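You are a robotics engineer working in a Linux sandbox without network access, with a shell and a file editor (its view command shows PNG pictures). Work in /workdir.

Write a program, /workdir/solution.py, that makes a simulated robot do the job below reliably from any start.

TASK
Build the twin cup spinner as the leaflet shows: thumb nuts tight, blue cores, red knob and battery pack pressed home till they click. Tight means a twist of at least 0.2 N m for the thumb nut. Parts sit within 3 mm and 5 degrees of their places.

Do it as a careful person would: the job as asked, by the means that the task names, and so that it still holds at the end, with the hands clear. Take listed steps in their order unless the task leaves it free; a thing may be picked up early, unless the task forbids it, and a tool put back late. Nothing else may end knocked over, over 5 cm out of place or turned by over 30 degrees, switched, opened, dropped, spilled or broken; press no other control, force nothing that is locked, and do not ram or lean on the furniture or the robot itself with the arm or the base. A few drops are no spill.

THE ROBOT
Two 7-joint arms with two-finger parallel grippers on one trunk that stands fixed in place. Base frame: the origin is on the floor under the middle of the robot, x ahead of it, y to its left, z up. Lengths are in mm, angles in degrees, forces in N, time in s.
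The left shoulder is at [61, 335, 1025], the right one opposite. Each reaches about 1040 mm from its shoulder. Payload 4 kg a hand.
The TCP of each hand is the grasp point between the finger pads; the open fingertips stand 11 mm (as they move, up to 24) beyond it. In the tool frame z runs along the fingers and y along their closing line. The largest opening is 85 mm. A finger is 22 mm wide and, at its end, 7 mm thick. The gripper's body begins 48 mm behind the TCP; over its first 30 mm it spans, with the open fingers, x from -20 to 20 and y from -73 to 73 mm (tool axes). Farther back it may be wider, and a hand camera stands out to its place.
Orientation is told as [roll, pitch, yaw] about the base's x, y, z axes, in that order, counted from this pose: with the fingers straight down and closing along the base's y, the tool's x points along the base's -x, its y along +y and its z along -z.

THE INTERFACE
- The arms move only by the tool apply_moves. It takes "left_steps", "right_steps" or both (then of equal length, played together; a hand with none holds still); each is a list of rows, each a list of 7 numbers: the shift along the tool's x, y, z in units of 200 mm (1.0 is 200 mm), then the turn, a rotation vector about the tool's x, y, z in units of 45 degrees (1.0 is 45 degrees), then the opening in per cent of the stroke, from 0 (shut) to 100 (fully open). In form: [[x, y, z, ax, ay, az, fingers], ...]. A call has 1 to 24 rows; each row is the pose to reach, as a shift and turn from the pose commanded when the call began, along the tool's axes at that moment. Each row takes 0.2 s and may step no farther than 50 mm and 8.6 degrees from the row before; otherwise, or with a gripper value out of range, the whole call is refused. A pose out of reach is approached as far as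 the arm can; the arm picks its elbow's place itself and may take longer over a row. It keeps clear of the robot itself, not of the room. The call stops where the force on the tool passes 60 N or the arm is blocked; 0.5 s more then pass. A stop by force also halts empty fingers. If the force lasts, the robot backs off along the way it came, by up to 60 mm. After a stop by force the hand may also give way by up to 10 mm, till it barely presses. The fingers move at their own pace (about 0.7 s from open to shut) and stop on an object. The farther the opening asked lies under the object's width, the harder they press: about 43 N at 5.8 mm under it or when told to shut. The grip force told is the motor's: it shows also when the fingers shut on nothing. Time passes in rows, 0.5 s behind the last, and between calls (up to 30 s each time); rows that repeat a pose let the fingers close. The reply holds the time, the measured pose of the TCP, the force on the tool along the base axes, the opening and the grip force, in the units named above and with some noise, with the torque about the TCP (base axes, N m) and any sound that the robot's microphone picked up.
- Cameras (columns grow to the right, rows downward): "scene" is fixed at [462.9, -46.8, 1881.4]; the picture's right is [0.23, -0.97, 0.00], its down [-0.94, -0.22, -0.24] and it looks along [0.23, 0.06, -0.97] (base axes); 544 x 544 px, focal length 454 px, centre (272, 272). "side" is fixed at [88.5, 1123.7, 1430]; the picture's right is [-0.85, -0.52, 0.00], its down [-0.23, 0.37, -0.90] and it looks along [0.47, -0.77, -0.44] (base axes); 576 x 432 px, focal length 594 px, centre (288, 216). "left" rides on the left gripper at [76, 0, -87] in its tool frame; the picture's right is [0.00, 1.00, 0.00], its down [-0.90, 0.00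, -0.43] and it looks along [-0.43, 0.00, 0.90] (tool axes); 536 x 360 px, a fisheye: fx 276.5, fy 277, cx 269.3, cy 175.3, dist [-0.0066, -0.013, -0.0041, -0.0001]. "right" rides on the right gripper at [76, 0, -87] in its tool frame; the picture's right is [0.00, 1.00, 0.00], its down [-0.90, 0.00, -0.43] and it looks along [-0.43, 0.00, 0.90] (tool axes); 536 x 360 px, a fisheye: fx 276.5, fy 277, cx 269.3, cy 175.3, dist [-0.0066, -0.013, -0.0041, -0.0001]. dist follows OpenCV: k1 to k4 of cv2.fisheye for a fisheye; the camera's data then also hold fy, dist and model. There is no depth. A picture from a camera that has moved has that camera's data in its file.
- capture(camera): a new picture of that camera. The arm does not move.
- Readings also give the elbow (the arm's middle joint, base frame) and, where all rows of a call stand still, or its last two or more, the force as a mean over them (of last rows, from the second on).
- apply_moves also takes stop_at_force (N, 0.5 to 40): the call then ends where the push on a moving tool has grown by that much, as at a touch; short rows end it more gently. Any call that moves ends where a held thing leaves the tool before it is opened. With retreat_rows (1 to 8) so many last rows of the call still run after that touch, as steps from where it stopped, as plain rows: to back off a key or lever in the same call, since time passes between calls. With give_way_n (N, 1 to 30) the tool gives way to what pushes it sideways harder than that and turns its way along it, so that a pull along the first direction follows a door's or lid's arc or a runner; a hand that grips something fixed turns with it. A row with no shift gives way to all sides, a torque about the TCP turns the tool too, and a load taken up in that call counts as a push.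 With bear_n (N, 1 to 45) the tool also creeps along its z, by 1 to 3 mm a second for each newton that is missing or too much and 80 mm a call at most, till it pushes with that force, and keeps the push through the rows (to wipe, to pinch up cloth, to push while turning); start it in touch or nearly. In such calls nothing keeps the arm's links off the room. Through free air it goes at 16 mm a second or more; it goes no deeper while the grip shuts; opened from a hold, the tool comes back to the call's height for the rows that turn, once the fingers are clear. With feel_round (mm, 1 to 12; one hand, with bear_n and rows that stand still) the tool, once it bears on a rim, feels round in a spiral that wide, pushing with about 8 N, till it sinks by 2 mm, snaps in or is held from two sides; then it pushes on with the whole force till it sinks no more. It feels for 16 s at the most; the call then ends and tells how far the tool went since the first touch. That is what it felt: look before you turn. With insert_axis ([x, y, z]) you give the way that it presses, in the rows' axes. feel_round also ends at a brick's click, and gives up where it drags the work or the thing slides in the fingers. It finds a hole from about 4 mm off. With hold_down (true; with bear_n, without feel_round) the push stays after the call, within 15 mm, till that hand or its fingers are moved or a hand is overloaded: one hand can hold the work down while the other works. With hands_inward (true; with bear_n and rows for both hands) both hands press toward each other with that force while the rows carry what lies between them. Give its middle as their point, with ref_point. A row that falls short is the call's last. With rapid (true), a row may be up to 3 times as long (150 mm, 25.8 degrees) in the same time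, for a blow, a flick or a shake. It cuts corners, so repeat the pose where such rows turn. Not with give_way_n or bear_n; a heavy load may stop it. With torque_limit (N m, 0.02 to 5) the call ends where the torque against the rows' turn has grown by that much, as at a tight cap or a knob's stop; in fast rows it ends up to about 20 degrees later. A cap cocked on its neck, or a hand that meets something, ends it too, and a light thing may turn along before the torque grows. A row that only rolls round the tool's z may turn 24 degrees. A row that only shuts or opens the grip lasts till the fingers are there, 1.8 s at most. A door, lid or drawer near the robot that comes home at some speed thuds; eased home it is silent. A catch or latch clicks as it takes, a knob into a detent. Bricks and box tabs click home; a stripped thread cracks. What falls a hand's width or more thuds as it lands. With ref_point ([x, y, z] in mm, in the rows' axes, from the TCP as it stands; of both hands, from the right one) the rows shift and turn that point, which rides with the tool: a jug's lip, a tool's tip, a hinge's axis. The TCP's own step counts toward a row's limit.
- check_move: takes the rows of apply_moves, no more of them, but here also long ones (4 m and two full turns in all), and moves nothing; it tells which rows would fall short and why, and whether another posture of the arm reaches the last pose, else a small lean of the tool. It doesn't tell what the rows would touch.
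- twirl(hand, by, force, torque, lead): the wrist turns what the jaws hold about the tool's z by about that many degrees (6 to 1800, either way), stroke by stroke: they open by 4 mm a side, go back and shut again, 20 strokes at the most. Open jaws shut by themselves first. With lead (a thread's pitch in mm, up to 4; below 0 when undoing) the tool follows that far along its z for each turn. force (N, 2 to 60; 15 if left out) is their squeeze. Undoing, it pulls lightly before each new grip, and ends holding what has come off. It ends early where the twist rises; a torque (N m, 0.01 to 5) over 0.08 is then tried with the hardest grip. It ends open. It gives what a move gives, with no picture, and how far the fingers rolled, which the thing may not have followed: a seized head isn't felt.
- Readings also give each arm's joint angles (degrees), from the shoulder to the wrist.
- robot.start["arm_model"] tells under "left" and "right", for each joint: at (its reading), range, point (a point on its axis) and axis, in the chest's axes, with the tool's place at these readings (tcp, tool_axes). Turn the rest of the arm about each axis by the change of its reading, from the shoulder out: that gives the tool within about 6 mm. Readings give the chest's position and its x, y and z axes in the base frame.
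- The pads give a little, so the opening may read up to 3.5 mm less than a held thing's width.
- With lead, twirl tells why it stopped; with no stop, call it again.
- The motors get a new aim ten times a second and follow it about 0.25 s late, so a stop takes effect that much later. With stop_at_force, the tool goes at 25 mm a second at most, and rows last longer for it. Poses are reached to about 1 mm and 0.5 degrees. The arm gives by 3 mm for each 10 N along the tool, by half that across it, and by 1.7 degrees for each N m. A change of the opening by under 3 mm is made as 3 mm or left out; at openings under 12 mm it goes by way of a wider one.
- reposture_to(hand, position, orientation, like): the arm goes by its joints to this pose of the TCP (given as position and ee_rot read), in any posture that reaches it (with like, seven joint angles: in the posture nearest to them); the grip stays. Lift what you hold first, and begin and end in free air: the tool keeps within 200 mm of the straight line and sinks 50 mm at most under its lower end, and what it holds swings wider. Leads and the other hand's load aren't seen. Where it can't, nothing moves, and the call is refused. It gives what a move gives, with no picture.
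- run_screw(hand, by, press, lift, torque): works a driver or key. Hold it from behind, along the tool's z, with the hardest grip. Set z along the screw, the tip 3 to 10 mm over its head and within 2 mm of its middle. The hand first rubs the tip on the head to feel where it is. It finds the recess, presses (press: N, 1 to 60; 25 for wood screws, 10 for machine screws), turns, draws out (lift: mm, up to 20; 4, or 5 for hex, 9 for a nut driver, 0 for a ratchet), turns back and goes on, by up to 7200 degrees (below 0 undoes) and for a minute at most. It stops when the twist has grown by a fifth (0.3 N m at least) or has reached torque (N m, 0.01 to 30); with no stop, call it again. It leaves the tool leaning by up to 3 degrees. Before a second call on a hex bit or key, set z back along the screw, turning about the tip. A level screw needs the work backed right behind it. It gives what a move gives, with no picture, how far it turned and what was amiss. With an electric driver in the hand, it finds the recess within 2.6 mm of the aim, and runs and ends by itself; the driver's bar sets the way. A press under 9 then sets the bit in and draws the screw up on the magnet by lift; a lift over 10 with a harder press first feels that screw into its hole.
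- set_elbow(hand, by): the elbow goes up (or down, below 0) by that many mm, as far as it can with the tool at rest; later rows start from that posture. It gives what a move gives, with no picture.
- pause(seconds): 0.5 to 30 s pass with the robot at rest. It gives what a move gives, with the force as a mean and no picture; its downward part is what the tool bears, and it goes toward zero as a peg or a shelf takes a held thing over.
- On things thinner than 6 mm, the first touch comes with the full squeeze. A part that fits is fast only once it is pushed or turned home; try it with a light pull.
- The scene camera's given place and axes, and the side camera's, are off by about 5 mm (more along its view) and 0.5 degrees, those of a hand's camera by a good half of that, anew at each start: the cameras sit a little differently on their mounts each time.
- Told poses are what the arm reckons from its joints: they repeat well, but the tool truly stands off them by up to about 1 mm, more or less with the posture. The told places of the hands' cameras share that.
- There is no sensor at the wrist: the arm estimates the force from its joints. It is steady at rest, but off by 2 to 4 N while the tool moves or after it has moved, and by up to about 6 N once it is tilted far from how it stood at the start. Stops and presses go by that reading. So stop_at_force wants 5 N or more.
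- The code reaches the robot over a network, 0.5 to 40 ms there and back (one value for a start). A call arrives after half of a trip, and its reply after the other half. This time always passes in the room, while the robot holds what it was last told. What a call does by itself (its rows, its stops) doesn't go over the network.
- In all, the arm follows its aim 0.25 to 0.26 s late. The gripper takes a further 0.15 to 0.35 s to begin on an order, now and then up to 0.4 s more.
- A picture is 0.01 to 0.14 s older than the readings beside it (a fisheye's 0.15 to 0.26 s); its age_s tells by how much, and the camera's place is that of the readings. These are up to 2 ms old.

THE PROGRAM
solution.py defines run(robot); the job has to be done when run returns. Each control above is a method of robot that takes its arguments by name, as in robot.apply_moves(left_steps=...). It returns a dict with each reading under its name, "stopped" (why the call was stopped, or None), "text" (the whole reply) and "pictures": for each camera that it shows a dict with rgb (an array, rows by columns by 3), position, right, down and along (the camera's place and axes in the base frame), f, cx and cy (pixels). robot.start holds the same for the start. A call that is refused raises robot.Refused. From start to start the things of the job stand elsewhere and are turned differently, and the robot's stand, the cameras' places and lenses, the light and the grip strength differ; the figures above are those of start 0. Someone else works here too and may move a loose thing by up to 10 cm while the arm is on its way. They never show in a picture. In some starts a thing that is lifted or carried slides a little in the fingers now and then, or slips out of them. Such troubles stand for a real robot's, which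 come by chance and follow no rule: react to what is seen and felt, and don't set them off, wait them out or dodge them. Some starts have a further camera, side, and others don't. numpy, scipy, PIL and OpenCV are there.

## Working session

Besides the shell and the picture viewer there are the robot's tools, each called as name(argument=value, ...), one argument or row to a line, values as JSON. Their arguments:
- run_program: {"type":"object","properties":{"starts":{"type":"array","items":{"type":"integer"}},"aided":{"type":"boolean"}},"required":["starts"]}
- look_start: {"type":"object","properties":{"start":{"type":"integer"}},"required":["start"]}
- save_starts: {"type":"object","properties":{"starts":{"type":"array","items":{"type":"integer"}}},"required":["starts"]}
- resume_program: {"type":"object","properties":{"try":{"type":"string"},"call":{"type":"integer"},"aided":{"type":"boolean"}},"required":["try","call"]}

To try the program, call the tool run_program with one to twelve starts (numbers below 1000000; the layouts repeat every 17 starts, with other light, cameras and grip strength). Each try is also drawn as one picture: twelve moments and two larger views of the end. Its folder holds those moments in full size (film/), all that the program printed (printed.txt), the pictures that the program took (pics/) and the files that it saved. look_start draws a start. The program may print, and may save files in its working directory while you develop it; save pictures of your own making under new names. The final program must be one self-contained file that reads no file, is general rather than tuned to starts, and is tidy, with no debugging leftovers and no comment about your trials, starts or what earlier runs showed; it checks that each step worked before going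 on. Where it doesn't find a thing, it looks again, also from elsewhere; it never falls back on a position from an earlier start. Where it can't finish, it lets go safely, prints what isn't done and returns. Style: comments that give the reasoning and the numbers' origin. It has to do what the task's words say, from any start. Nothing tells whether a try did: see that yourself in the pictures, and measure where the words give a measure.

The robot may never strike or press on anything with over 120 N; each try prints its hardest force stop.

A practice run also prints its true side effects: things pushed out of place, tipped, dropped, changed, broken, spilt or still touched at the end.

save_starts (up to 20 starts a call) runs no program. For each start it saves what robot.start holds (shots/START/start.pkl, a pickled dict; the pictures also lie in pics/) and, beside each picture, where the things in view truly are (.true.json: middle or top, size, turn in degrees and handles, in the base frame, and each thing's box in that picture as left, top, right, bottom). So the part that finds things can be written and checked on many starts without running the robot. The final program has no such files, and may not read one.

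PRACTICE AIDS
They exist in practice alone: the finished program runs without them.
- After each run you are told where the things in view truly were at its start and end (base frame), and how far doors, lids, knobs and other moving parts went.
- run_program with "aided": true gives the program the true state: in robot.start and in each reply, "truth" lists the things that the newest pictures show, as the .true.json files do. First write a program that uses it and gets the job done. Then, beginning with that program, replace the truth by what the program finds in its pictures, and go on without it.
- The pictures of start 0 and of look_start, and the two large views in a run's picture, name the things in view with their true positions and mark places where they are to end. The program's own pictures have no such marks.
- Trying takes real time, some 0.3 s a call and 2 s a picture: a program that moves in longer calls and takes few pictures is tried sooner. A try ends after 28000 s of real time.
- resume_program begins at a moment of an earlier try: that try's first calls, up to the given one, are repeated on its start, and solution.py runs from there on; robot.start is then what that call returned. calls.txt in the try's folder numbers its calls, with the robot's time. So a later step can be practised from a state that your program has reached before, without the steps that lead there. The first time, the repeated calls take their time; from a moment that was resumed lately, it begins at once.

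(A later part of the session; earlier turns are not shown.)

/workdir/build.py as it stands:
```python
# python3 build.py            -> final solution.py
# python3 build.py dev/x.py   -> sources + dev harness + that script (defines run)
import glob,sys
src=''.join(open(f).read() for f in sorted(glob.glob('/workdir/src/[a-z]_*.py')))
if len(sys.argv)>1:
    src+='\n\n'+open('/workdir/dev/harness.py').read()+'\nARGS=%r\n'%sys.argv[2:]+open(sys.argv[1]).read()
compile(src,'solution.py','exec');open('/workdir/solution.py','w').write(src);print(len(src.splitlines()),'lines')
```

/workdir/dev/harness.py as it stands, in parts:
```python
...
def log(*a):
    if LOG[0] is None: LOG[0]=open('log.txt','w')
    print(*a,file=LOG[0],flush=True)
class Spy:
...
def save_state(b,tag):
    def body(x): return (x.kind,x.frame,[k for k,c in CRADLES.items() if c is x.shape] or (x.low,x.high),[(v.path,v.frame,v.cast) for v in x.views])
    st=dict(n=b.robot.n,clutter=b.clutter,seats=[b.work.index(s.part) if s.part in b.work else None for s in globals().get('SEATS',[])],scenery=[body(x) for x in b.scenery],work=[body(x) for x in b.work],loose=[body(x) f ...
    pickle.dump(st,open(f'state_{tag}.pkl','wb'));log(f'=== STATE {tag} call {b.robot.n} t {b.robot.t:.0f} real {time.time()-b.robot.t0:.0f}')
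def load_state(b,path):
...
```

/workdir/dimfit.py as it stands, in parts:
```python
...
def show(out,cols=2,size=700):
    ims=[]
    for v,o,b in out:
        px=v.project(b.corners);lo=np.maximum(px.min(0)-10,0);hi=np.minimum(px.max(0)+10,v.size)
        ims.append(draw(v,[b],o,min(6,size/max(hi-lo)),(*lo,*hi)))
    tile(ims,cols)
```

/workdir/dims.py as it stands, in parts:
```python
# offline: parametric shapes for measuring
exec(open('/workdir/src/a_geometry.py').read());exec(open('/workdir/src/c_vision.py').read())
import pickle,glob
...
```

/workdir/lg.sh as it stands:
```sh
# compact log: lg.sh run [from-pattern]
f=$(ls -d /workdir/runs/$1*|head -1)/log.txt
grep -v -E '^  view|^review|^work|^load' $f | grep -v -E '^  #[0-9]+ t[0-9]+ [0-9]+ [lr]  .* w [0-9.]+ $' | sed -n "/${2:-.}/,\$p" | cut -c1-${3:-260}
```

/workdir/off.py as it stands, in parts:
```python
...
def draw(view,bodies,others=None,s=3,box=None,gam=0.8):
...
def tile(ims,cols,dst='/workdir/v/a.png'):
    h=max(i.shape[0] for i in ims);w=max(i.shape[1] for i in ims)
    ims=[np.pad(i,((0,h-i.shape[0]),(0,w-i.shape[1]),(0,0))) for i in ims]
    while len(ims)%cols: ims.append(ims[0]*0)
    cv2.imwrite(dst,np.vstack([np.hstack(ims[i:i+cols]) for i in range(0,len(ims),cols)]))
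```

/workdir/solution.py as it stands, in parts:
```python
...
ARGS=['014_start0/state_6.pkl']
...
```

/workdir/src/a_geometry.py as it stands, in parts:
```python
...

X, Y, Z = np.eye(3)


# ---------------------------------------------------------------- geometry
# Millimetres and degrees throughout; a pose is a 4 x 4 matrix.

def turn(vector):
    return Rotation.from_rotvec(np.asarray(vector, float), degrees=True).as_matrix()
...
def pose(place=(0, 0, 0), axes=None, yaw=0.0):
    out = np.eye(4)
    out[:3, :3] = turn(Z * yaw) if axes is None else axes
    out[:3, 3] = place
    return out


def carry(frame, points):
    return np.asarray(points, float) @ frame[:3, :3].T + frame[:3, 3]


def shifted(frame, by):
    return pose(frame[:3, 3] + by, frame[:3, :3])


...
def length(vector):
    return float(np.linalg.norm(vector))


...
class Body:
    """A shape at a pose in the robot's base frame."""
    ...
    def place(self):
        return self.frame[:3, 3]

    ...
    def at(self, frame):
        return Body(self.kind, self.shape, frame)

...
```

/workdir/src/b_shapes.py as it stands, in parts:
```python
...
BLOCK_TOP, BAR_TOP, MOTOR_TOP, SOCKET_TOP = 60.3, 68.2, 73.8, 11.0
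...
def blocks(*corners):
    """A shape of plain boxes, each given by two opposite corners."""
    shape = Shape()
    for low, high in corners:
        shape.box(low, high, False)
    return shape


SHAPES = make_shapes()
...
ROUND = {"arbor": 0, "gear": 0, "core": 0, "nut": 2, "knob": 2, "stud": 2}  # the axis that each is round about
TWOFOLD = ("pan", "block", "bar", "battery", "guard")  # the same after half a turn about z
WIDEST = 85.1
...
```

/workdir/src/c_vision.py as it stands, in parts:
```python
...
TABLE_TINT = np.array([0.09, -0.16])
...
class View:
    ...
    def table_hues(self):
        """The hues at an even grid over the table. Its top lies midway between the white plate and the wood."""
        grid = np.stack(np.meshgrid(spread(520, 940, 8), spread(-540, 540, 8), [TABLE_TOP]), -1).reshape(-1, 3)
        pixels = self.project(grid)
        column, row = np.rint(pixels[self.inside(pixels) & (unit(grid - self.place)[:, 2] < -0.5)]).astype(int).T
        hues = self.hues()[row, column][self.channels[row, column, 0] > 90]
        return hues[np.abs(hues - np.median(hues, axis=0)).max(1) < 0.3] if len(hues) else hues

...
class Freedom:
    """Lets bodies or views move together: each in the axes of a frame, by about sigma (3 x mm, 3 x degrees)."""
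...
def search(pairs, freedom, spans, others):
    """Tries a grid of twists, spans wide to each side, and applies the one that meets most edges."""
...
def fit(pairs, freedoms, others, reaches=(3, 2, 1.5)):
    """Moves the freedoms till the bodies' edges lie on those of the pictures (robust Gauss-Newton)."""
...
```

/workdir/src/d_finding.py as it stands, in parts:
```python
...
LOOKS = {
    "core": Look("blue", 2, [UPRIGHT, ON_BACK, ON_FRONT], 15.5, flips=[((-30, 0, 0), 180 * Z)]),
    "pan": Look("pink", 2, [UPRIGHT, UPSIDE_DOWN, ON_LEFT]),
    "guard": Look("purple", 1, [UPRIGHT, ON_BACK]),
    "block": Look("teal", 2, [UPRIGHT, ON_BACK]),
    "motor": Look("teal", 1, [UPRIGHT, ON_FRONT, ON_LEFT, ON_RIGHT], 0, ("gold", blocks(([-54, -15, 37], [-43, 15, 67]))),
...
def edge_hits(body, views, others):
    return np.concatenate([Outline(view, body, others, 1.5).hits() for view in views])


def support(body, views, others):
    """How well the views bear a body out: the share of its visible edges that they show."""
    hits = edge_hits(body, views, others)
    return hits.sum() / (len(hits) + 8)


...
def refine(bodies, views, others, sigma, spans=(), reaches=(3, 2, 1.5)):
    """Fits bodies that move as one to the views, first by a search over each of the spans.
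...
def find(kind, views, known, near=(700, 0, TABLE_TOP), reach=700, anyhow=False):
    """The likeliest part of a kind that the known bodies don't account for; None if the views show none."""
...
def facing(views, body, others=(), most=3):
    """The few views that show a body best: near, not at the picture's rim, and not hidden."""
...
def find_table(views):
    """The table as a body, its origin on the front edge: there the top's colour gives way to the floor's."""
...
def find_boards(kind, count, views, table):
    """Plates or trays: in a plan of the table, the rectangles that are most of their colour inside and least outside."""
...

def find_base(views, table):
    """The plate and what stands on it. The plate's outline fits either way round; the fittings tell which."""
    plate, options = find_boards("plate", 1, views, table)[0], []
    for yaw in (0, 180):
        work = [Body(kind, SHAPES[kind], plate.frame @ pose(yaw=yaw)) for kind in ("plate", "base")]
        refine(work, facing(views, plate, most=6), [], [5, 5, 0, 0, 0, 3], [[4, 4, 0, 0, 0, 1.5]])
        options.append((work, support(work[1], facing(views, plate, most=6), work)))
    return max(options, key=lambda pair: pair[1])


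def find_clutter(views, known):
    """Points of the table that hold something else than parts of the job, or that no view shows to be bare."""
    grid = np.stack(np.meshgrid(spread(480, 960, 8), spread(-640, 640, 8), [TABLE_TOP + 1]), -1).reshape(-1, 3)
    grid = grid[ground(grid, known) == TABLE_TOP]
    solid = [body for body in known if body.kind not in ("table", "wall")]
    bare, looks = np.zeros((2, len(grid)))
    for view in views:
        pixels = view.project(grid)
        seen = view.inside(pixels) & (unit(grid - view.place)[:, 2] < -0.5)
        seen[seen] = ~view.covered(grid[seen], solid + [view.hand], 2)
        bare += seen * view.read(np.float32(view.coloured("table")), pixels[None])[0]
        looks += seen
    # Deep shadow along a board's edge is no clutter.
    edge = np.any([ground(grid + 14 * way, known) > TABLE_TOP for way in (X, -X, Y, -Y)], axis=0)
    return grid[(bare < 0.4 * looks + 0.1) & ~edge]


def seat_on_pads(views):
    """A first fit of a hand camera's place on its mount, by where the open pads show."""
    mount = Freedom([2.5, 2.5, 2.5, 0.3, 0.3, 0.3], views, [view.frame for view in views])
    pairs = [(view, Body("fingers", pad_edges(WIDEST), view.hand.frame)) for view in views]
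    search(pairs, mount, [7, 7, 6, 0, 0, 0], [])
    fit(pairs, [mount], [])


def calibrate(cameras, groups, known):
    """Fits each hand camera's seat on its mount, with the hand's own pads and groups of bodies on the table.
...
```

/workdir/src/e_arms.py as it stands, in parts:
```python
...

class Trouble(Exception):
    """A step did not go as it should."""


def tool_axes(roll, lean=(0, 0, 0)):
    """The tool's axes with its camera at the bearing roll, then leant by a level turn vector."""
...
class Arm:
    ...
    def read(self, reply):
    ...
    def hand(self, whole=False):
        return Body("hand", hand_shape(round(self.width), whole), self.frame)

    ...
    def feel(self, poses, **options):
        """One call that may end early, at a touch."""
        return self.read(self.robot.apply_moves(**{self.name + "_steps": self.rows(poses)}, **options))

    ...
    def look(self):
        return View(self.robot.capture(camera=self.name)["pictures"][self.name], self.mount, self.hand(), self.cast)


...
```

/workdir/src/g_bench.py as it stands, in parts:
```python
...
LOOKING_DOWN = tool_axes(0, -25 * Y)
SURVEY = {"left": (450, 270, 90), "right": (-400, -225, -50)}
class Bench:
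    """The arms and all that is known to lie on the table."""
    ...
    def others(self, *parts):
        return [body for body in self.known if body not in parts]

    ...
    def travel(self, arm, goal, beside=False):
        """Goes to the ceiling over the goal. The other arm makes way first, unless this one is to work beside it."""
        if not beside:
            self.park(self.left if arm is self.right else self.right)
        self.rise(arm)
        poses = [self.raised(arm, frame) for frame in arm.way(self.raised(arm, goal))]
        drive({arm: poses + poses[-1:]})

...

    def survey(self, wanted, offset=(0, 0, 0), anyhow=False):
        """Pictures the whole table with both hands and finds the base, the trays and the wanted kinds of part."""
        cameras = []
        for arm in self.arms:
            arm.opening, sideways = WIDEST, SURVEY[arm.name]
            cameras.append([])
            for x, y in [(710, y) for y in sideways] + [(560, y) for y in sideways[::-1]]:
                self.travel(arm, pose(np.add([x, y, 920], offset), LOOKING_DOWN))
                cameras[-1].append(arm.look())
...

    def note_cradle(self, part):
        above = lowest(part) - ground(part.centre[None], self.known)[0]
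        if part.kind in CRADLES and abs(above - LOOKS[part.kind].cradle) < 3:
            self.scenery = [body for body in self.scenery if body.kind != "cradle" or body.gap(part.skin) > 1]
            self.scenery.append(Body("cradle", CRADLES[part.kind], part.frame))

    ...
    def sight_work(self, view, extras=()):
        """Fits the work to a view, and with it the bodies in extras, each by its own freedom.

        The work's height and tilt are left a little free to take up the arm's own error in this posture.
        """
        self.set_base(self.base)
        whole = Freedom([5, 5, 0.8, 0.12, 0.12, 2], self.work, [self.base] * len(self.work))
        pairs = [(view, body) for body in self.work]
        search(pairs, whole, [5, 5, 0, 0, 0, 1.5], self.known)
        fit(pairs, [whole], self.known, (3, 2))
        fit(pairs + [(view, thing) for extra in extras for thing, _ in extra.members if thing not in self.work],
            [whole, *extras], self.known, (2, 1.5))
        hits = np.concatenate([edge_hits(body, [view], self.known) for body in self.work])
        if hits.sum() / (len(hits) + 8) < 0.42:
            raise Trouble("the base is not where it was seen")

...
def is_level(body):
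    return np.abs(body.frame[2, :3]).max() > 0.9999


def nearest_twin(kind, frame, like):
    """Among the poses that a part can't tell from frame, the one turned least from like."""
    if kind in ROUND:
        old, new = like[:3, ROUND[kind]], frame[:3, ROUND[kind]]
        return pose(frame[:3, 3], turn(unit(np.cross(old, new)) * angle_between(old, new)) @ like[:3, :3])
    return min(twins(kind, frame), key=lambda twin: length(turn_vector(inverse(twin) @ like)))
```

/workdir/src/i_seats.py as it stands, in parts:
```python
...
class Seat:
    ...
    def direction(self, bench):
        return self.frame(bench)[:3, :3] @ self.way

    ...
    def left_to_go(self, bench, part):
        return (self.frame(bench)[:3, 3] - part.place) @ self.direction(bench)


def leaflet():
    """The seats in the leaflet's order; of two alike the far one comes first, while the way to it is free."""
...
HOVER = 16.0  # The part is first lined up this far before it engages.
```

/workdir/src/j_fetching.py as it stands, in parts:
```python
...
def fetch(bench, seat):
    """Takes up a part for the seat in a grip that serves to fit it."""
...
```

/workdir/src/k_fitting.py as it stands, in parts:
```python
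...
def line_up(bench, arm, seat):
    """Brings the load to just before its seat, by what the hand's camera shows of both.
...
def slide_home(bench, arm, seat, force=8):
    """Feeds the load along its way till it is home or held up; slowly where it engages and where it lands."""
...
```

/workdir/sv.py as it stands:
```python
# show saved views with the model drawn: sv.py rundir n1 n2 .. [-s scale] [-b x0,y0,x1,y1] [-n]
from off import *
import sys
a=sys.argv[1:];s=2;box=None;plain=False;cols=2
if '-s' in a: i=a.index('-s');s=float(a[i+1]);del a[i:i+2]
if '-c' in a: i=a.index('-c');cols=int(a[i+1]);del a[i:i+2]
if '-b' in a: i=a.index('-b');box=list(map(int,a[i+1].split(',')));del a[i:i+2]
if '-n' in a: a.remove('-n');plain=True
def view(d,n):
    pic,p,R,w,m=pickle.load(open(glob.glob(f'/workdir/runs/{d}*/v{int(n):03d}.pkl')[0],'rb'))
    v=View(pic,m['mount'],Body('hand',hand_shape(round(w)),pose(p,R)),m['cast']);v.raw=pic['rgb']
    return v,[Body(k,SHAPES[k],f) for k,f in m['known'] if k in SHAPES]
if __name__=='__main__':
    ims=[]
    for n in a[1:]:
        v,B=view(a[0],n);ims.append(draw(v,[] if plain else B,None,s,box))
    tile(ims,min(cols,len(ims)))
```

resume_program(
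  try="014_start0",
  call=183,
)

```text
start 0: the program ran to its end; ended at 354 s after 39 calls; force stops 0; side effects: none; picture: runs/015_start0/film.png
truly, at the start (base frame, mm): spinner base middle [718.0, 40.0, 790.0], turned -89.0 degrees; pink drip pan middle [645.0, 444.0, 757.0], turned -92.0 degrees; bearing block middle [752.0, -177.0, 778.0], turned -90.0 degrees; clamp bar middle [752.0, -277.0, 762.0], turned -90.0 degrees; white arbor middle [798.0, 374.0, 771.0], turned -111.0 degrees; yellow gear middle [617.0, -184.0, 796.0], turned 92.0 degrees; pink drip pan middle [641.0, 314.0, 757.0], turned -92.0 degrees; bearing block middle [752.0, -227.0, 778.0], turned -90.0 degrees; clamp bar middle [752.0, -324.0, 762.0], turned -90.0 degrees; white arbor middle [853.0, 372.0, 771.0], turned -111.0 degrees; yellow gear middle [617.0, -249.0, 796.0], turned 92.0 degrees; spinner motor middle [617.0, -361.0, 791.0], turned -90.0 degrees; gear guard middle [754.0, -382.0, 801.0], turned -90.0 degrees; blue cup core middle [725.0, 437.0, 792.0], turned 114.0 degrees; blue cup core middle [721.0, 317.0, 792.0], turned 112.0 degrees; thumb nut middle [581.0, 471.0, 755.0], turned -92.0 degrees
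truly, at the end (base frame, mm): spinner base middle [601.0, 29.0, 790.0], turned -91.0 degrees; pink drip pan middle [558.0, 134.0, 765.0], turned -91.0 degrees; bearing block middle [602.0, 64.0, 786.0], turned -91.0 degrees; clamp bar middle [601.0, 64.0, 820.0], turned -91.0 degrees; white arbor middle [556.0, 53.0, 808.0], turned -1.0 degrees; yellow gear middle [617.0, -184.0, 796.0], turned 98.0 degrees; pink drip pan middle [648.0, 132.0, 765.0], turned -91.0 degrees; bearing block middle [600.0, -16.0, 786.0], turned -91.0 degrees; clamp bar middle [601.0, -15.0, 820.0], turned -91.0 degrees; white arbor middle [646.0, 52.0, 808.0], turned -1.0 degrees; yellow gear middle [617.0, -249.0, 796.0], turned 98.0 degrees; spinner motor middle [617.0, -361.0, 791.0], turned -90.0 degrees; gear guard middle [781.0, -467.0, 793.0], turned -90.0 degrees; blue cup core middle [725.0, 437.0, 792.0], turned 178.0 degrees; blue cup core middle [721.0, 317.0, 792.0], turned 178.0 degrees; thumb nut middle [581.0, 471.0, 755.0], turned -92.0 degrees
Traceback (most recent call last):
  File "solution.py", line 1942, in run
    seat=SEATS[8];plan=fetch(b,seat);arm=plan.arm
                       ~~~~~^^^^^^^^
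  File "solution.py", line 1780, in fetch
    if bench.take(part, plan):
       ~~~~~~~~~~^^^^^^^^^^^^
  File "solution.py", line 1477, in take
    self.review(part, views + [arm.look()])
    ~~~~~~~~~~~^^^^^^^^^^^^^^^^^^^^^^^^^^^^
  File "solution.py", line 1911, in g
    try: r=f(*a,**k)
           ~^^^^^^^^
  File "solution.py", line 1422, in review
    raise Trouble(f"the {part.kind} is not where it was seen")
<run_path>.Trouble: the nut is not where it was seen
```

```bash
cd /workdir && sh lg.sh 015 . 400 | grep -v -E '^(right_|chest|left_(elbow|joint|grasp|position|ee_rot))'
```

```text
--- seat 7 bar
plan bar NONE 0.2s
plan bar NONE 0.1s
plan bar NONE 0.1s
plan bar right cost 2.4 w 13.9 open 28/22 at [ 0.   -0.    1.85] | lean 0 roll -0 far 696 | lean 0 roll -1 far 640 0.2s
plan guard right cost 1.2 w 13.4 open 27/21 at [ 0.   -1.55 91.7 ] | lean 15 roll -0 far 626 | lean 15 roll -0 far 662 0.0s
  #188 t305 6 r {'stop_at_force': 10} 750.5 -381.4 864.0 | -0.2 15.1 179.6 F -0.2 -1.5 0.2 w 27.7 
  #195 t316 11 r {'stop_at_force': 6} 777.1 -467.7 856.3 | 0.1 15.1 179.7 F 0.2 -0.7 1.4 w 14.1 stopped in row 11 (right hand): FORCE; 
plan bar right cost 2.4 w 13.9 open 28/22 at [ 0.   -0.    1.85] | lean 0 roll -0 far 696 | lean 0 roll -1 far 640 0.2s
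  #203 t326 6 r {'stop_at_force': 10} 753.3 -324.3 784.2 | -0.4 -0.1 179.9 F -0.1 -0.5 -0.1 w 28.5 
  #213 t340 13 r {'stop_at_force': 8} 601.3 -15.4 843.0 | -0.3 -0.1 179.1 F -1.6 -1.1 4.4 w 14.1 
left to go 0.13064068647578211
accept bar [-0.27  0.16  1.22] [ 0.68 -0.02 -0.17] 0.74/110
=== STATE 7 call 217 t 344 real 81
plan nut left cost 1.2 w 25.3 open 39/33 at [-0.   0.   5.5] | lean 0 roll -17 far 517 | lean 0 roll -31 far 688 0.7s
plan nut left cost 1.2 w 25.3 open 39/33 at [-0.   0.   5.5] | lean 0 roll 14 far 541 | lean 0 roll -21 far 688 0.6s
plan nut left cost 1.3 w 25.3 open 39/33 at [ 0.  -0.   5.5] | lean 0 roll -29 far 525 | lean 0 roll -51 far 688 0.6s
plan nut left cost 1.3 w 25.3 open 39/33 at [-0.  -0.   5.5] | lean 0 roll 35 far 528 | lean 0 roll -1 far 688 0.7s
TROUBLE in review the nut is not where it was seen
Traceback (most recent call last):
  File "solution.py", line 1942, in run
    seat=SEATS[8];plan=fetch(b,seat);arm=plan.arm
                       ~~~~~^^^^^^^^
  File "solution.py", line 1780, in fetch
    if bench.take(part, plan):
       ~~~~~~~~~~^^^^^^^^^^^^
  File "solution.py", line 1477, in take
    self.review(part, views + [arm.look()])
    ~~~~~~~~~~~^^^^^^^^^^^^^^^^^^^^^^^^^^^^
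  File "solution.py", line 1911, in g
    try: r=f(*a,**k)
           ~^^^^^^^^
  File "solution.py", line 1422, in review
    raise Trouble(f"the {part.kind} is not where it was seen")
<run_path>.Trouble: the nut is not where it was seen
```

```bash
cd /workdir && ls runs/015_start0/v*.pkl | tail -2; grep review runs/015_start0/log.txt | tail -3; python3 sv.py 015 9 10 -s 4 -b 170,120,370,290
```

```text
runs/015_start0/v009.pkl
runs/015_start0/v010.pkl
TROUBLE in review the nut is not where it was seen
    self.review(part, views + [arm.look()])
  File "solution.py", line 1422, in review
```

View /workdir/v/a.png

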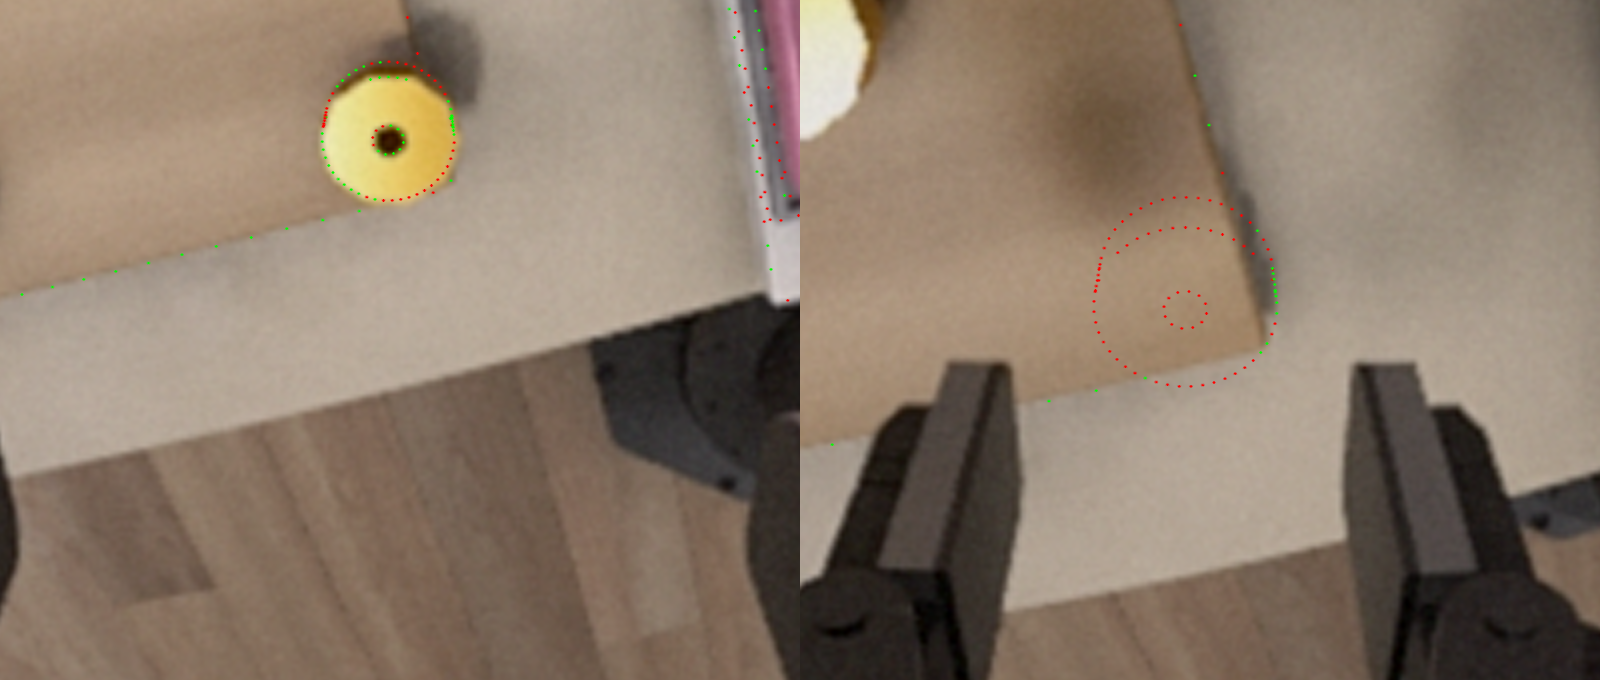

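```bash
cd /workdir && python3 sv.py 015 9 10 -s 1.5 -n; tail -16 runs/015_start0/log.txt | head -3; grep -A3 'view 9' runs/015_start0/log.txt
```

```text
  File "solution.py", line 1942, in run
    seat=SEATS[8];plan=fetch(b,seat);arm=plan.arm
                       ~~~~~^^^^^^^^
  view 9 left
review nut [568.27 260.12 748.05] y-116.9 t0.0 moved [ 0.52 -0.44  0.02] [-0.  0. -0.] 0.74/83 0.1s
  #221 t354 6 l  568.0 260.2 812.5 | 0.0 0.1 163.0 F 1.3 -0.8 0.9 w 39.1 
  view 10 left
```

View /workdir/v/a.png

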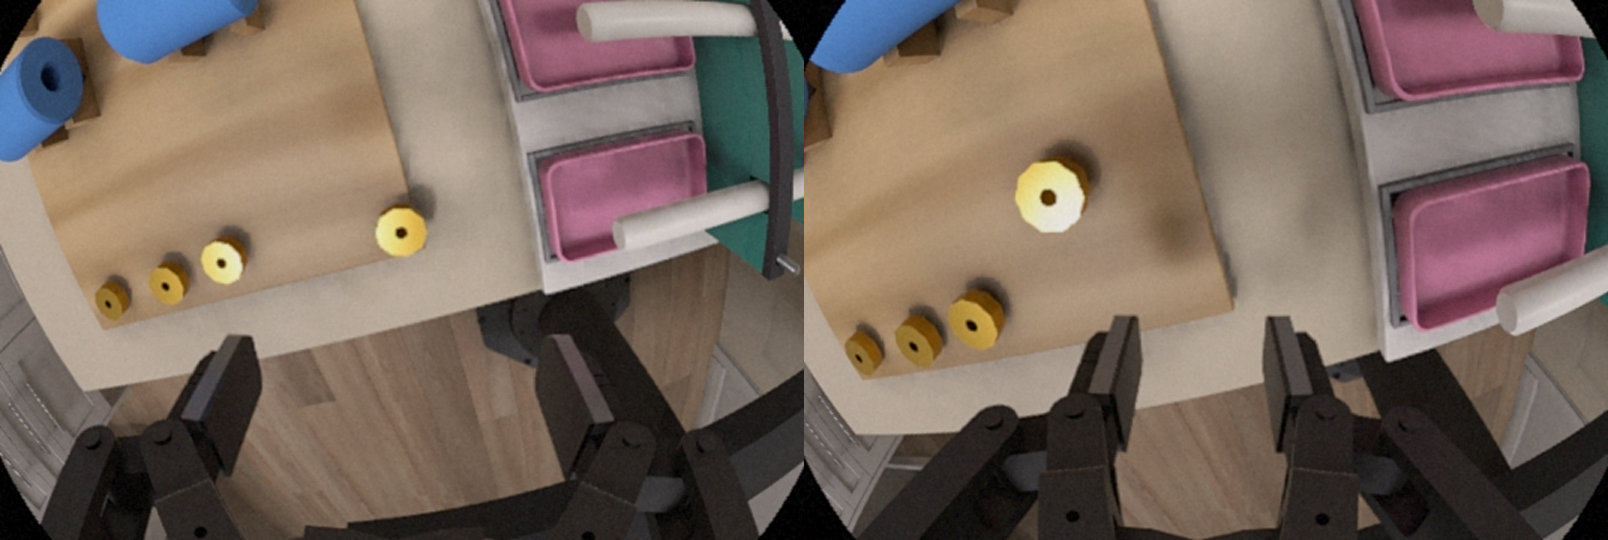

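```bash
cd /workdir && python3 - <<'E'
p='src/g_bench.py';s=open(p).read()
a=s.index("    def survey(");b=s.index("    def note_cradle")
s=s[:a]+'''    def picture_table(self, offset):
        """Views of the whole table from both hands, a list for each, with the colour casts taken out."""
        cameras = []
        for arm in self.arms:
            arm.opening, sideways, views = WIDEST, SURVEY[arm.name], []
            for x, y in [(710, y) for y in sideways] + [(560, y) for y in sideways[::-1]]:
                self.travel(arm, pose(np.add([x, y, 920], offset), LOOKING_DOWN))
                views.append(arm.look())
            arm.cast = np.median(np.vstack([view.table_hues() for view in views]), axis=0) - TABLE_TINT
            for view in views:
                view.cast = arm.cast
            cameras.append(views)
        return cameras

    def survey(self, wanted, offset=(0, 0, 0), anyhow=False):
        """Finds the table, the trays, the base and the wanted kinds of part; with anyhow, however they lie."""
        cameras = self.picture_table(offset)
        views = sum(cameras, [])
        for camera in () if self.calibrated else cameras:
            seat_on_pads(camera)
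        table = find_table(views)
        trays = find_boards("tray", 2, views, table)
        self.work = find_work(self.work or [Body(kind, SHAPES[kind], np.eye(4)) for kind in ("plate", "base")], views, table)
        mounts = calibrate(cameras, [self.work] + [[tray] for tray in trays], [table] + trays + self.work)
        if not self.calibrated:
            self.left.mount, self.right.mount = mounts
            self.calibrated = True
        # A wall may stand at the table's end, which is some 345 mm from a tray's middle.
        walls = [Body("wall", blocks(([0, 0, 0], [1200, 500 * side, 2000])),
                      pose([0, side * (max(side * tray.place[1] for tray in trays) + 335), 0])) for side in (-1, 1)]
        self.scenery = [table] + trays + walls + [self.moved_along(body, trays) for body in self.scenery if body.kind == "cradle"]
        self.loose = [part for part in self.loose if self.still_there(part, views)]
        for kind in LOOKS:
            for _ in range(wanted.count(kind) - sum(part.kind == kind for part in self.loose)):
                part = find(kind, views, self.known)
                if anyhow and (part is None or support(part, facing(views, part, self.known), self.known) < 0.7):
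                    part = find(kind, views, self.known, anyhow=True) or part
                if part:
                    part.views = facing(views, part, self.known)
                    self.loose.append(part)
                    self.note_cradle(part)
        self.clutter = find_clutter(views, self.known)

    def moved_along(self, cradle, trays):
        """The cradle, moved as its tray has been since the last survey."""
        old = min((body for body in self.scenery if body.kind == "tray"), key=lambda tray: length(tray.place - cradle.place))
        new = min(trays, key=lambda tray: length(tray.place - old.place))
        return cradle.at(nearest_twin("tray", new.frame, old.frame) @ inverse(old.frame) @ cradle.frame)

    def still_there(self, part, views):
        part.views = facing(views, part, self.known)
        lean = 0 if is_level(part) else 2
        refine([part], part.views, self.others(part), [2, 2, 0.3, lean, lean, 2])
        return support(part, part.views, self.known) > 0.62

'''+s[b:]
open(p,'w').write(s)

p='src/d_finding.py';s=open(p).read()
a=s.index("def find_base(");b=s.index("def find_clutter")
s=s[:a]+'''def find_work(work, views, table):
    """Moves the plate and all on it to where the views show them.

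    The plate's outline fits either way round; what stands on it tells which.
    """
    plate, options = find_boards("plate", 1, views, table)[0], []
    for frame in (plate.frame, plate.frame @ pose(yaw=180), work[0].frame):
        trial = [body.at(frame @ inverse(work[0].frame) @ body.frame) for body in work]
        near = facing(views, trial[0], most=6)
        refine(trial, near, [], [5, 5, 0, 0, 0, 3], [[4, 4, 0, 0, 0, 1.5]])
        options.append((joint_support(trial[1:], near, trial), trial))
    proof, best = max(options, key=lambda pair: pair[0])
    if proof < 0.4:
        raise Trouble("the base is not to be seen")
    for body, moved in zip(work, best):
        body.frame = moved.frame
    return work


'''+s[b:]
s=s.replace('''def support(body, views, others):
    """How well the views bear a body out: the share of its visible edges that they show."""
    hits = edge_hits(body, views, others)
    return hits.sum() / (len(hits) + 8)
''','''def joint_support(bodies, views, others):
    """How well the views bear bodies out: the share of their visible edges that they show."""
    hits = np.concatenate([edge_hits(body, views, others) for body in bodies])
    return hits.sum() / (len(hits) + 8)


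def support(body, views, others):
    return joint_support([body], views, others)
''')
open(p,'w').write(s)
p='src/g_bench.py';s=open(p).read()
s=s.replace('''        hits = np.concatenate([edge_hits(body, [view], self.known) for body in self.work])
        if hits.sum() / (len(hits) + 8) < 0.42:''','''        if joint_support(self.work, [view], self.known) < 0.42:''')
open(p,'w').write(s)
p='src/b_shapes.py';s=open(p).read()
s=s.replace('TWOFOLD = ("pan", "block", "bar", "battery", "guard")','TWOFOLD = ("pan", "block", "bar", "battery", "guard", "tray")')
open(p,'w').write(s)
p='src/e_arms.py';s=open(p).read()
s=s.replace('''class Trouble(Exception):
    """A step did not go as it should."""


''','')
open(p,'w').write(s)
p='src/a_geometry.py';s=open(p).read()
s=s.replace('''X, Y, Z = np.eye(3)

''','''X, Y, Z = np.eye(3)


class Trouble(Exception):
    """A step did not go as it should."""

''')
open(p,'w').write(s)
E
cat > dev/nut.py <<'E'
def run(robot):
    global JOB,SEATS
    b=JOB=Bench(Spy(robot));SEATS=leaflet()
    try:
        load_state(b,'/workdir/runs/'+ARGS[0])
        seat=SEATS[8]
        try: plan=fetch(b,seat)
        except Trouble:
            b.survey([s.kind for s in SEATS if not s.part]);save_state(b,'again');plan=fetch(b,seat)
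        arm=plan.arm
        b.travel(arm, shifted(plan.goal, -(seat.entry + HOVER) * seat.direction(b)) @ plan.grip)
        line_up(b,arm,seat);log('left',slide_home(b,arm,seat,5));arm.look()
        for k in range(2):
            arm.feel([arm.frame@pose(yaw=15*(i+1)) for i in range(4)],bear_n=6);log('left',seat.left_to_go(b,arm.load),arm.reply['left_wrist_torque'])
        arm.look();arm.load=None
        for k in range(2):
            arm.read(b.robot.twirl(hand=arm.name,by=720,force=15,lead=1.0,torque=0.3));arm.look()
    except Exception: log(traceback.format_exc());print(traceback.format_exc())
E
python3 build.py dev/nut.py 015_start0/state_7.pkl
```

```text
1976 lines
```

resume_program(
  try="015_start0",
  call=217,
)

```text
start 0: the program ran to its end; ended at 535 s after 55 calls; force stops 0; side effects: none; picture: runs/016_start0/film.png
truly, at the start (base frame, mm): spinner base middle [718.0, 40.0, 790.0], turned -89.0 degrees; pink drip pan middle [645.0, 444.0, 757.0], turned -92.0 degrees; bearing block middle [752.0, -177.0, 778.0], turned -90.0 degrees; clamp bar middle [752.0, -277.0, 762.0], turned -90.0 degrees; white arbor middle [798.0, 374.0, 771.0], turned -111.0 degrees; yellow gear middle [617.0, -184.0, 796.0], turned 92.0 degrees; pink drip pan middle [641.0, 314.0, 757.0], turned -92.0 degrees; bearing block middle [752.0, -227.0, 778.0], turned -90.0 degrees; clamp bar middle [752.0, -324.0, 762.0], turned -90.0 degrees; white arbor middle [853.0, 372.0, 771.0], turned -111.0 degrees; yellow gear middle [617.0, -249.0, 796.0], turned 92.0 degrees; spinner motor middle [617.0, -361.0, 791.0], turned -90.0 degrees; gear guard middle [754.0, -382.0, 801.0], turned -90.0 degrees; blue cup core middle [725.0, 437.0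, 792.0], turned 114.0 degrees; blue cup core middle [721.0, 317.0, 792.0], turned 112.0 degrees; thumb nut middle [581.0, 471.0, 755.0], turned -92.0 degrees
truly, at the end (base frame, mm): spinner base middle [601.0, 29.0, 790.0], turned -91.0 degrees; pink drip pan middle [558.0, 134.0, 765.0], turned -91.0 degrees; bearing block middle [602.0, 64.0, 786.0], turned -91.0 degrees; clamp bar middle [601.0, 64.0, 820.0], turned -91.0 degrees; white arbor middle [556.0, 53.0, 808.0], turned -1.0 degrees; yellow gear middle [617.0, -184.0, 796.0], turned 98.0 degrees; pink drip pan middle [648.0, 132.0, 765.0], turned -91.0 degrees; bearing block middle [600.0, -16.0, 786.0], turned -91.0 degrees; clamp bar middle [601.0, -15.0, 820.0], turned -91.0 degrees; white arbor middle [646.0, 52.0, 808.0], turned -1.0 degrees; yellow gear middle [617.0, -249.0, 796.0], turned 98.0 degrees; spinner motor middle [617.0, -361.0, 791.0], turned -90.0 degrees; gear guard middle [781.0, -467.0, 793.0], turned -90.0 degrees; blue cup core middle [725.0, 437.0, 792.0], turned 178.0 degrees; blue cup core middle [721.0, 317.0, 792.0], turned 178.0 degrees; thumb nut middle [581.0, 471.0, 755.0], turned -92.0 degrees
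```

```bash
cd /workdir && sed -i 's/| cut -c1/| grep -v "^plan" | cut -c1/' lg.sh; sh lg.sh 016 . 600; grep -E '^(load|work)' runs/016*/log.txt
```

```text
TROUBLE in review the nut is not where it was seen
survey 12s base [601.3  29.3 756.3] y-91.0 t0.0 
   core [720.69 287.02 791.52] y-91.7 t0.0 
   core [724.42 406.85 791.77] y-91.7 t0.0 
   guard [ 781.81 -467.52  740.62] y89.5 t0.4 
   motor [ 617.62 -377.07  748.17] y-90.1 t0.0 
   gear [ 617.67 -237.01  795.95] y-90.1 t0.0 
   gear [ 617.73 -172.16  795.63] y-89.8 t0.0 
   battery [ 554.72 -360.39  765.01] y37.0 t90.4 
   knob [ 551.67 -194.6   748.13] y159.5 t0.0 
   nut [581.27 471.51 748.01] y-85.7 t0.0 
   nut [582.05 364.15 748.08] y41.4 t0.0 
   nut [579.48 411.18 748.13] y-15.3 t0.0 
   nut [632.8  309.94 748.11] y-81.7 t0.0
=== STATE again call 248 t 378 real 71
  #254 t400 6 l {'stop_at_force': 10} 632.3 309.8 777.1 | 0.1 -0.1 168.3 F 1.7 1.2 0.3 w 39.5 
  #264 t412 10 l {'stop_at_force': 5} 677.2 63.0 859.9 | 0.0 0.7 149.1 F 2.2 0.7 1.8 w 25.5 stopped in row 7 (left hand): FORCE; 
left 7.183131715288185
  #266 t414 4 l {'bear_n': 6} 677.5 63.1 859.7 | 0.0 0.4 89.1 F -1.2 2.4 6.8 w 25.5 
left 6.978397184565982 [-0.26, 0.14, 0.2]
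  #267 t416 4 l {'bear_n': 6} 677.4 62.9 859.5 | -0.4 -0.2 29.1 F 0.1 2.5 6.6 w 25.5 
left 6.774512706268183 [-0.1, 0.47, 0.11]
  #269 t475 twirl l {'hand': 'left', 'by': 720, 'force': 15, 'lead': 1.0, 'torque': 0.3} 677.3 62.8 858.3 | -0.3 0.2 29.2 F -1.6 2.5 -0.8 w 38.4 
     >> ['fingers rolled: 720.0', 'strokes: 5']
  #271 t535 twirl l {'hand': 'left', 'by': 720, 'force': 15, 'lead': 1.0, 'torque': 0.3} 677.5 62.6 856.8 | 0.2 0.7 28.6 F 0.6 1.0 0.0 w 38.4 
     >> ['fingers rolled: 720.0', 'strokes: 5']
work [600.86  29.23 755.71] y-91.0 t0.1 moved [ 0.08 -0.43 -0.59] [-0.04 -0.13  0.04] 0.75/975 0.3s
load nut moved (tool axes) [ 0.33 -0.02 -0.27] [ 0.01 -0.21 -0.  ] 0.77/65 0.1s
work [601.02  29.29 755.51] y-90.9 t0.1 moved [-0.06  0.15 -0.2 ] [0.02 0.04 0.07] 0.74/963 0.4s
load nut moved (tool axes) [ 0.17 -0.18 -0.22] [ 0.02 -0.24 -0.01] 0.77/65 0.1s
```

```bash
cd /workdir && cat > q2.py <<'E'
from sv import *
ims=[]
for n in (18,19,20,21,22):
    v,B=view('016',n);W=[b for b in B if b.kind in('plate','base','pan','block','bar','arbor')];p=min([b for b in B if b.kind=='nut'],key=lambda b:length(b.place-v.place))
    wh=Freedom([5, 5, 0.8, 0.12, 0.12, 2],W,[W[0].frame]*len(W));fit([(v,b) for b in W],[wh],B,(3,2,1.5))
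    z=carry(inverse(W[0].frame),p.place)[2];p.frame=W[0].frame@pose([-35,76,z])
    fr=Freedom([.3,.3,5,.5,.5,0],[p],[p.frame]);search([(v,p)],fr,[0,0,8,0,0,0],B);fit([(v,p)],[fr],B)
    print(carry(inverse(W[0].frame),p.place)-[0,0,BAR_TOP],fr.doubt,support(p,[v],B),carry(inverse(W[0].frame),v.hand.place))
    ims.append(draw(v,[p],B,4,(200,170,340,310)))
tile(ims,3)
E
python3 q2.py; grep -A12 "twirl" runs/016*/calls.txt | head
```

```text
[-35.05  76.09  25.38] [0.18 0.25 0.4  0.44 0.45 0.  ] 0.7706792579002337 [-35.24  75.49 122.71]
[-34.81  76.01   5.98] [0.2  0.25 0.44 0.45 0.46 0.  ] 0.726938945513897 [-34.49  75.5  104.13]
[-34.91  76.     5.79] [0.17 0.25 0.4  0.45 0.46 0.  ] 0.7319893162677594 [-34.37  76.19 103.38]
[-34.67  76.14   3.9 ] [0.17 0.23 0.38 0.45 0.46 0.  ] 0.7814468742620244 [-33.97  76.28 102.4 ]
[-34.73  76.1    1.77] [0.16 0.23 0.4  0.45 0.46 0.  ] 0.7808828923233516 [-33.89  76.32 100.66]
269 475.2 s twirl
270 475.2 s capture
271 534.7 s twirl
272 534.8 s capture
```

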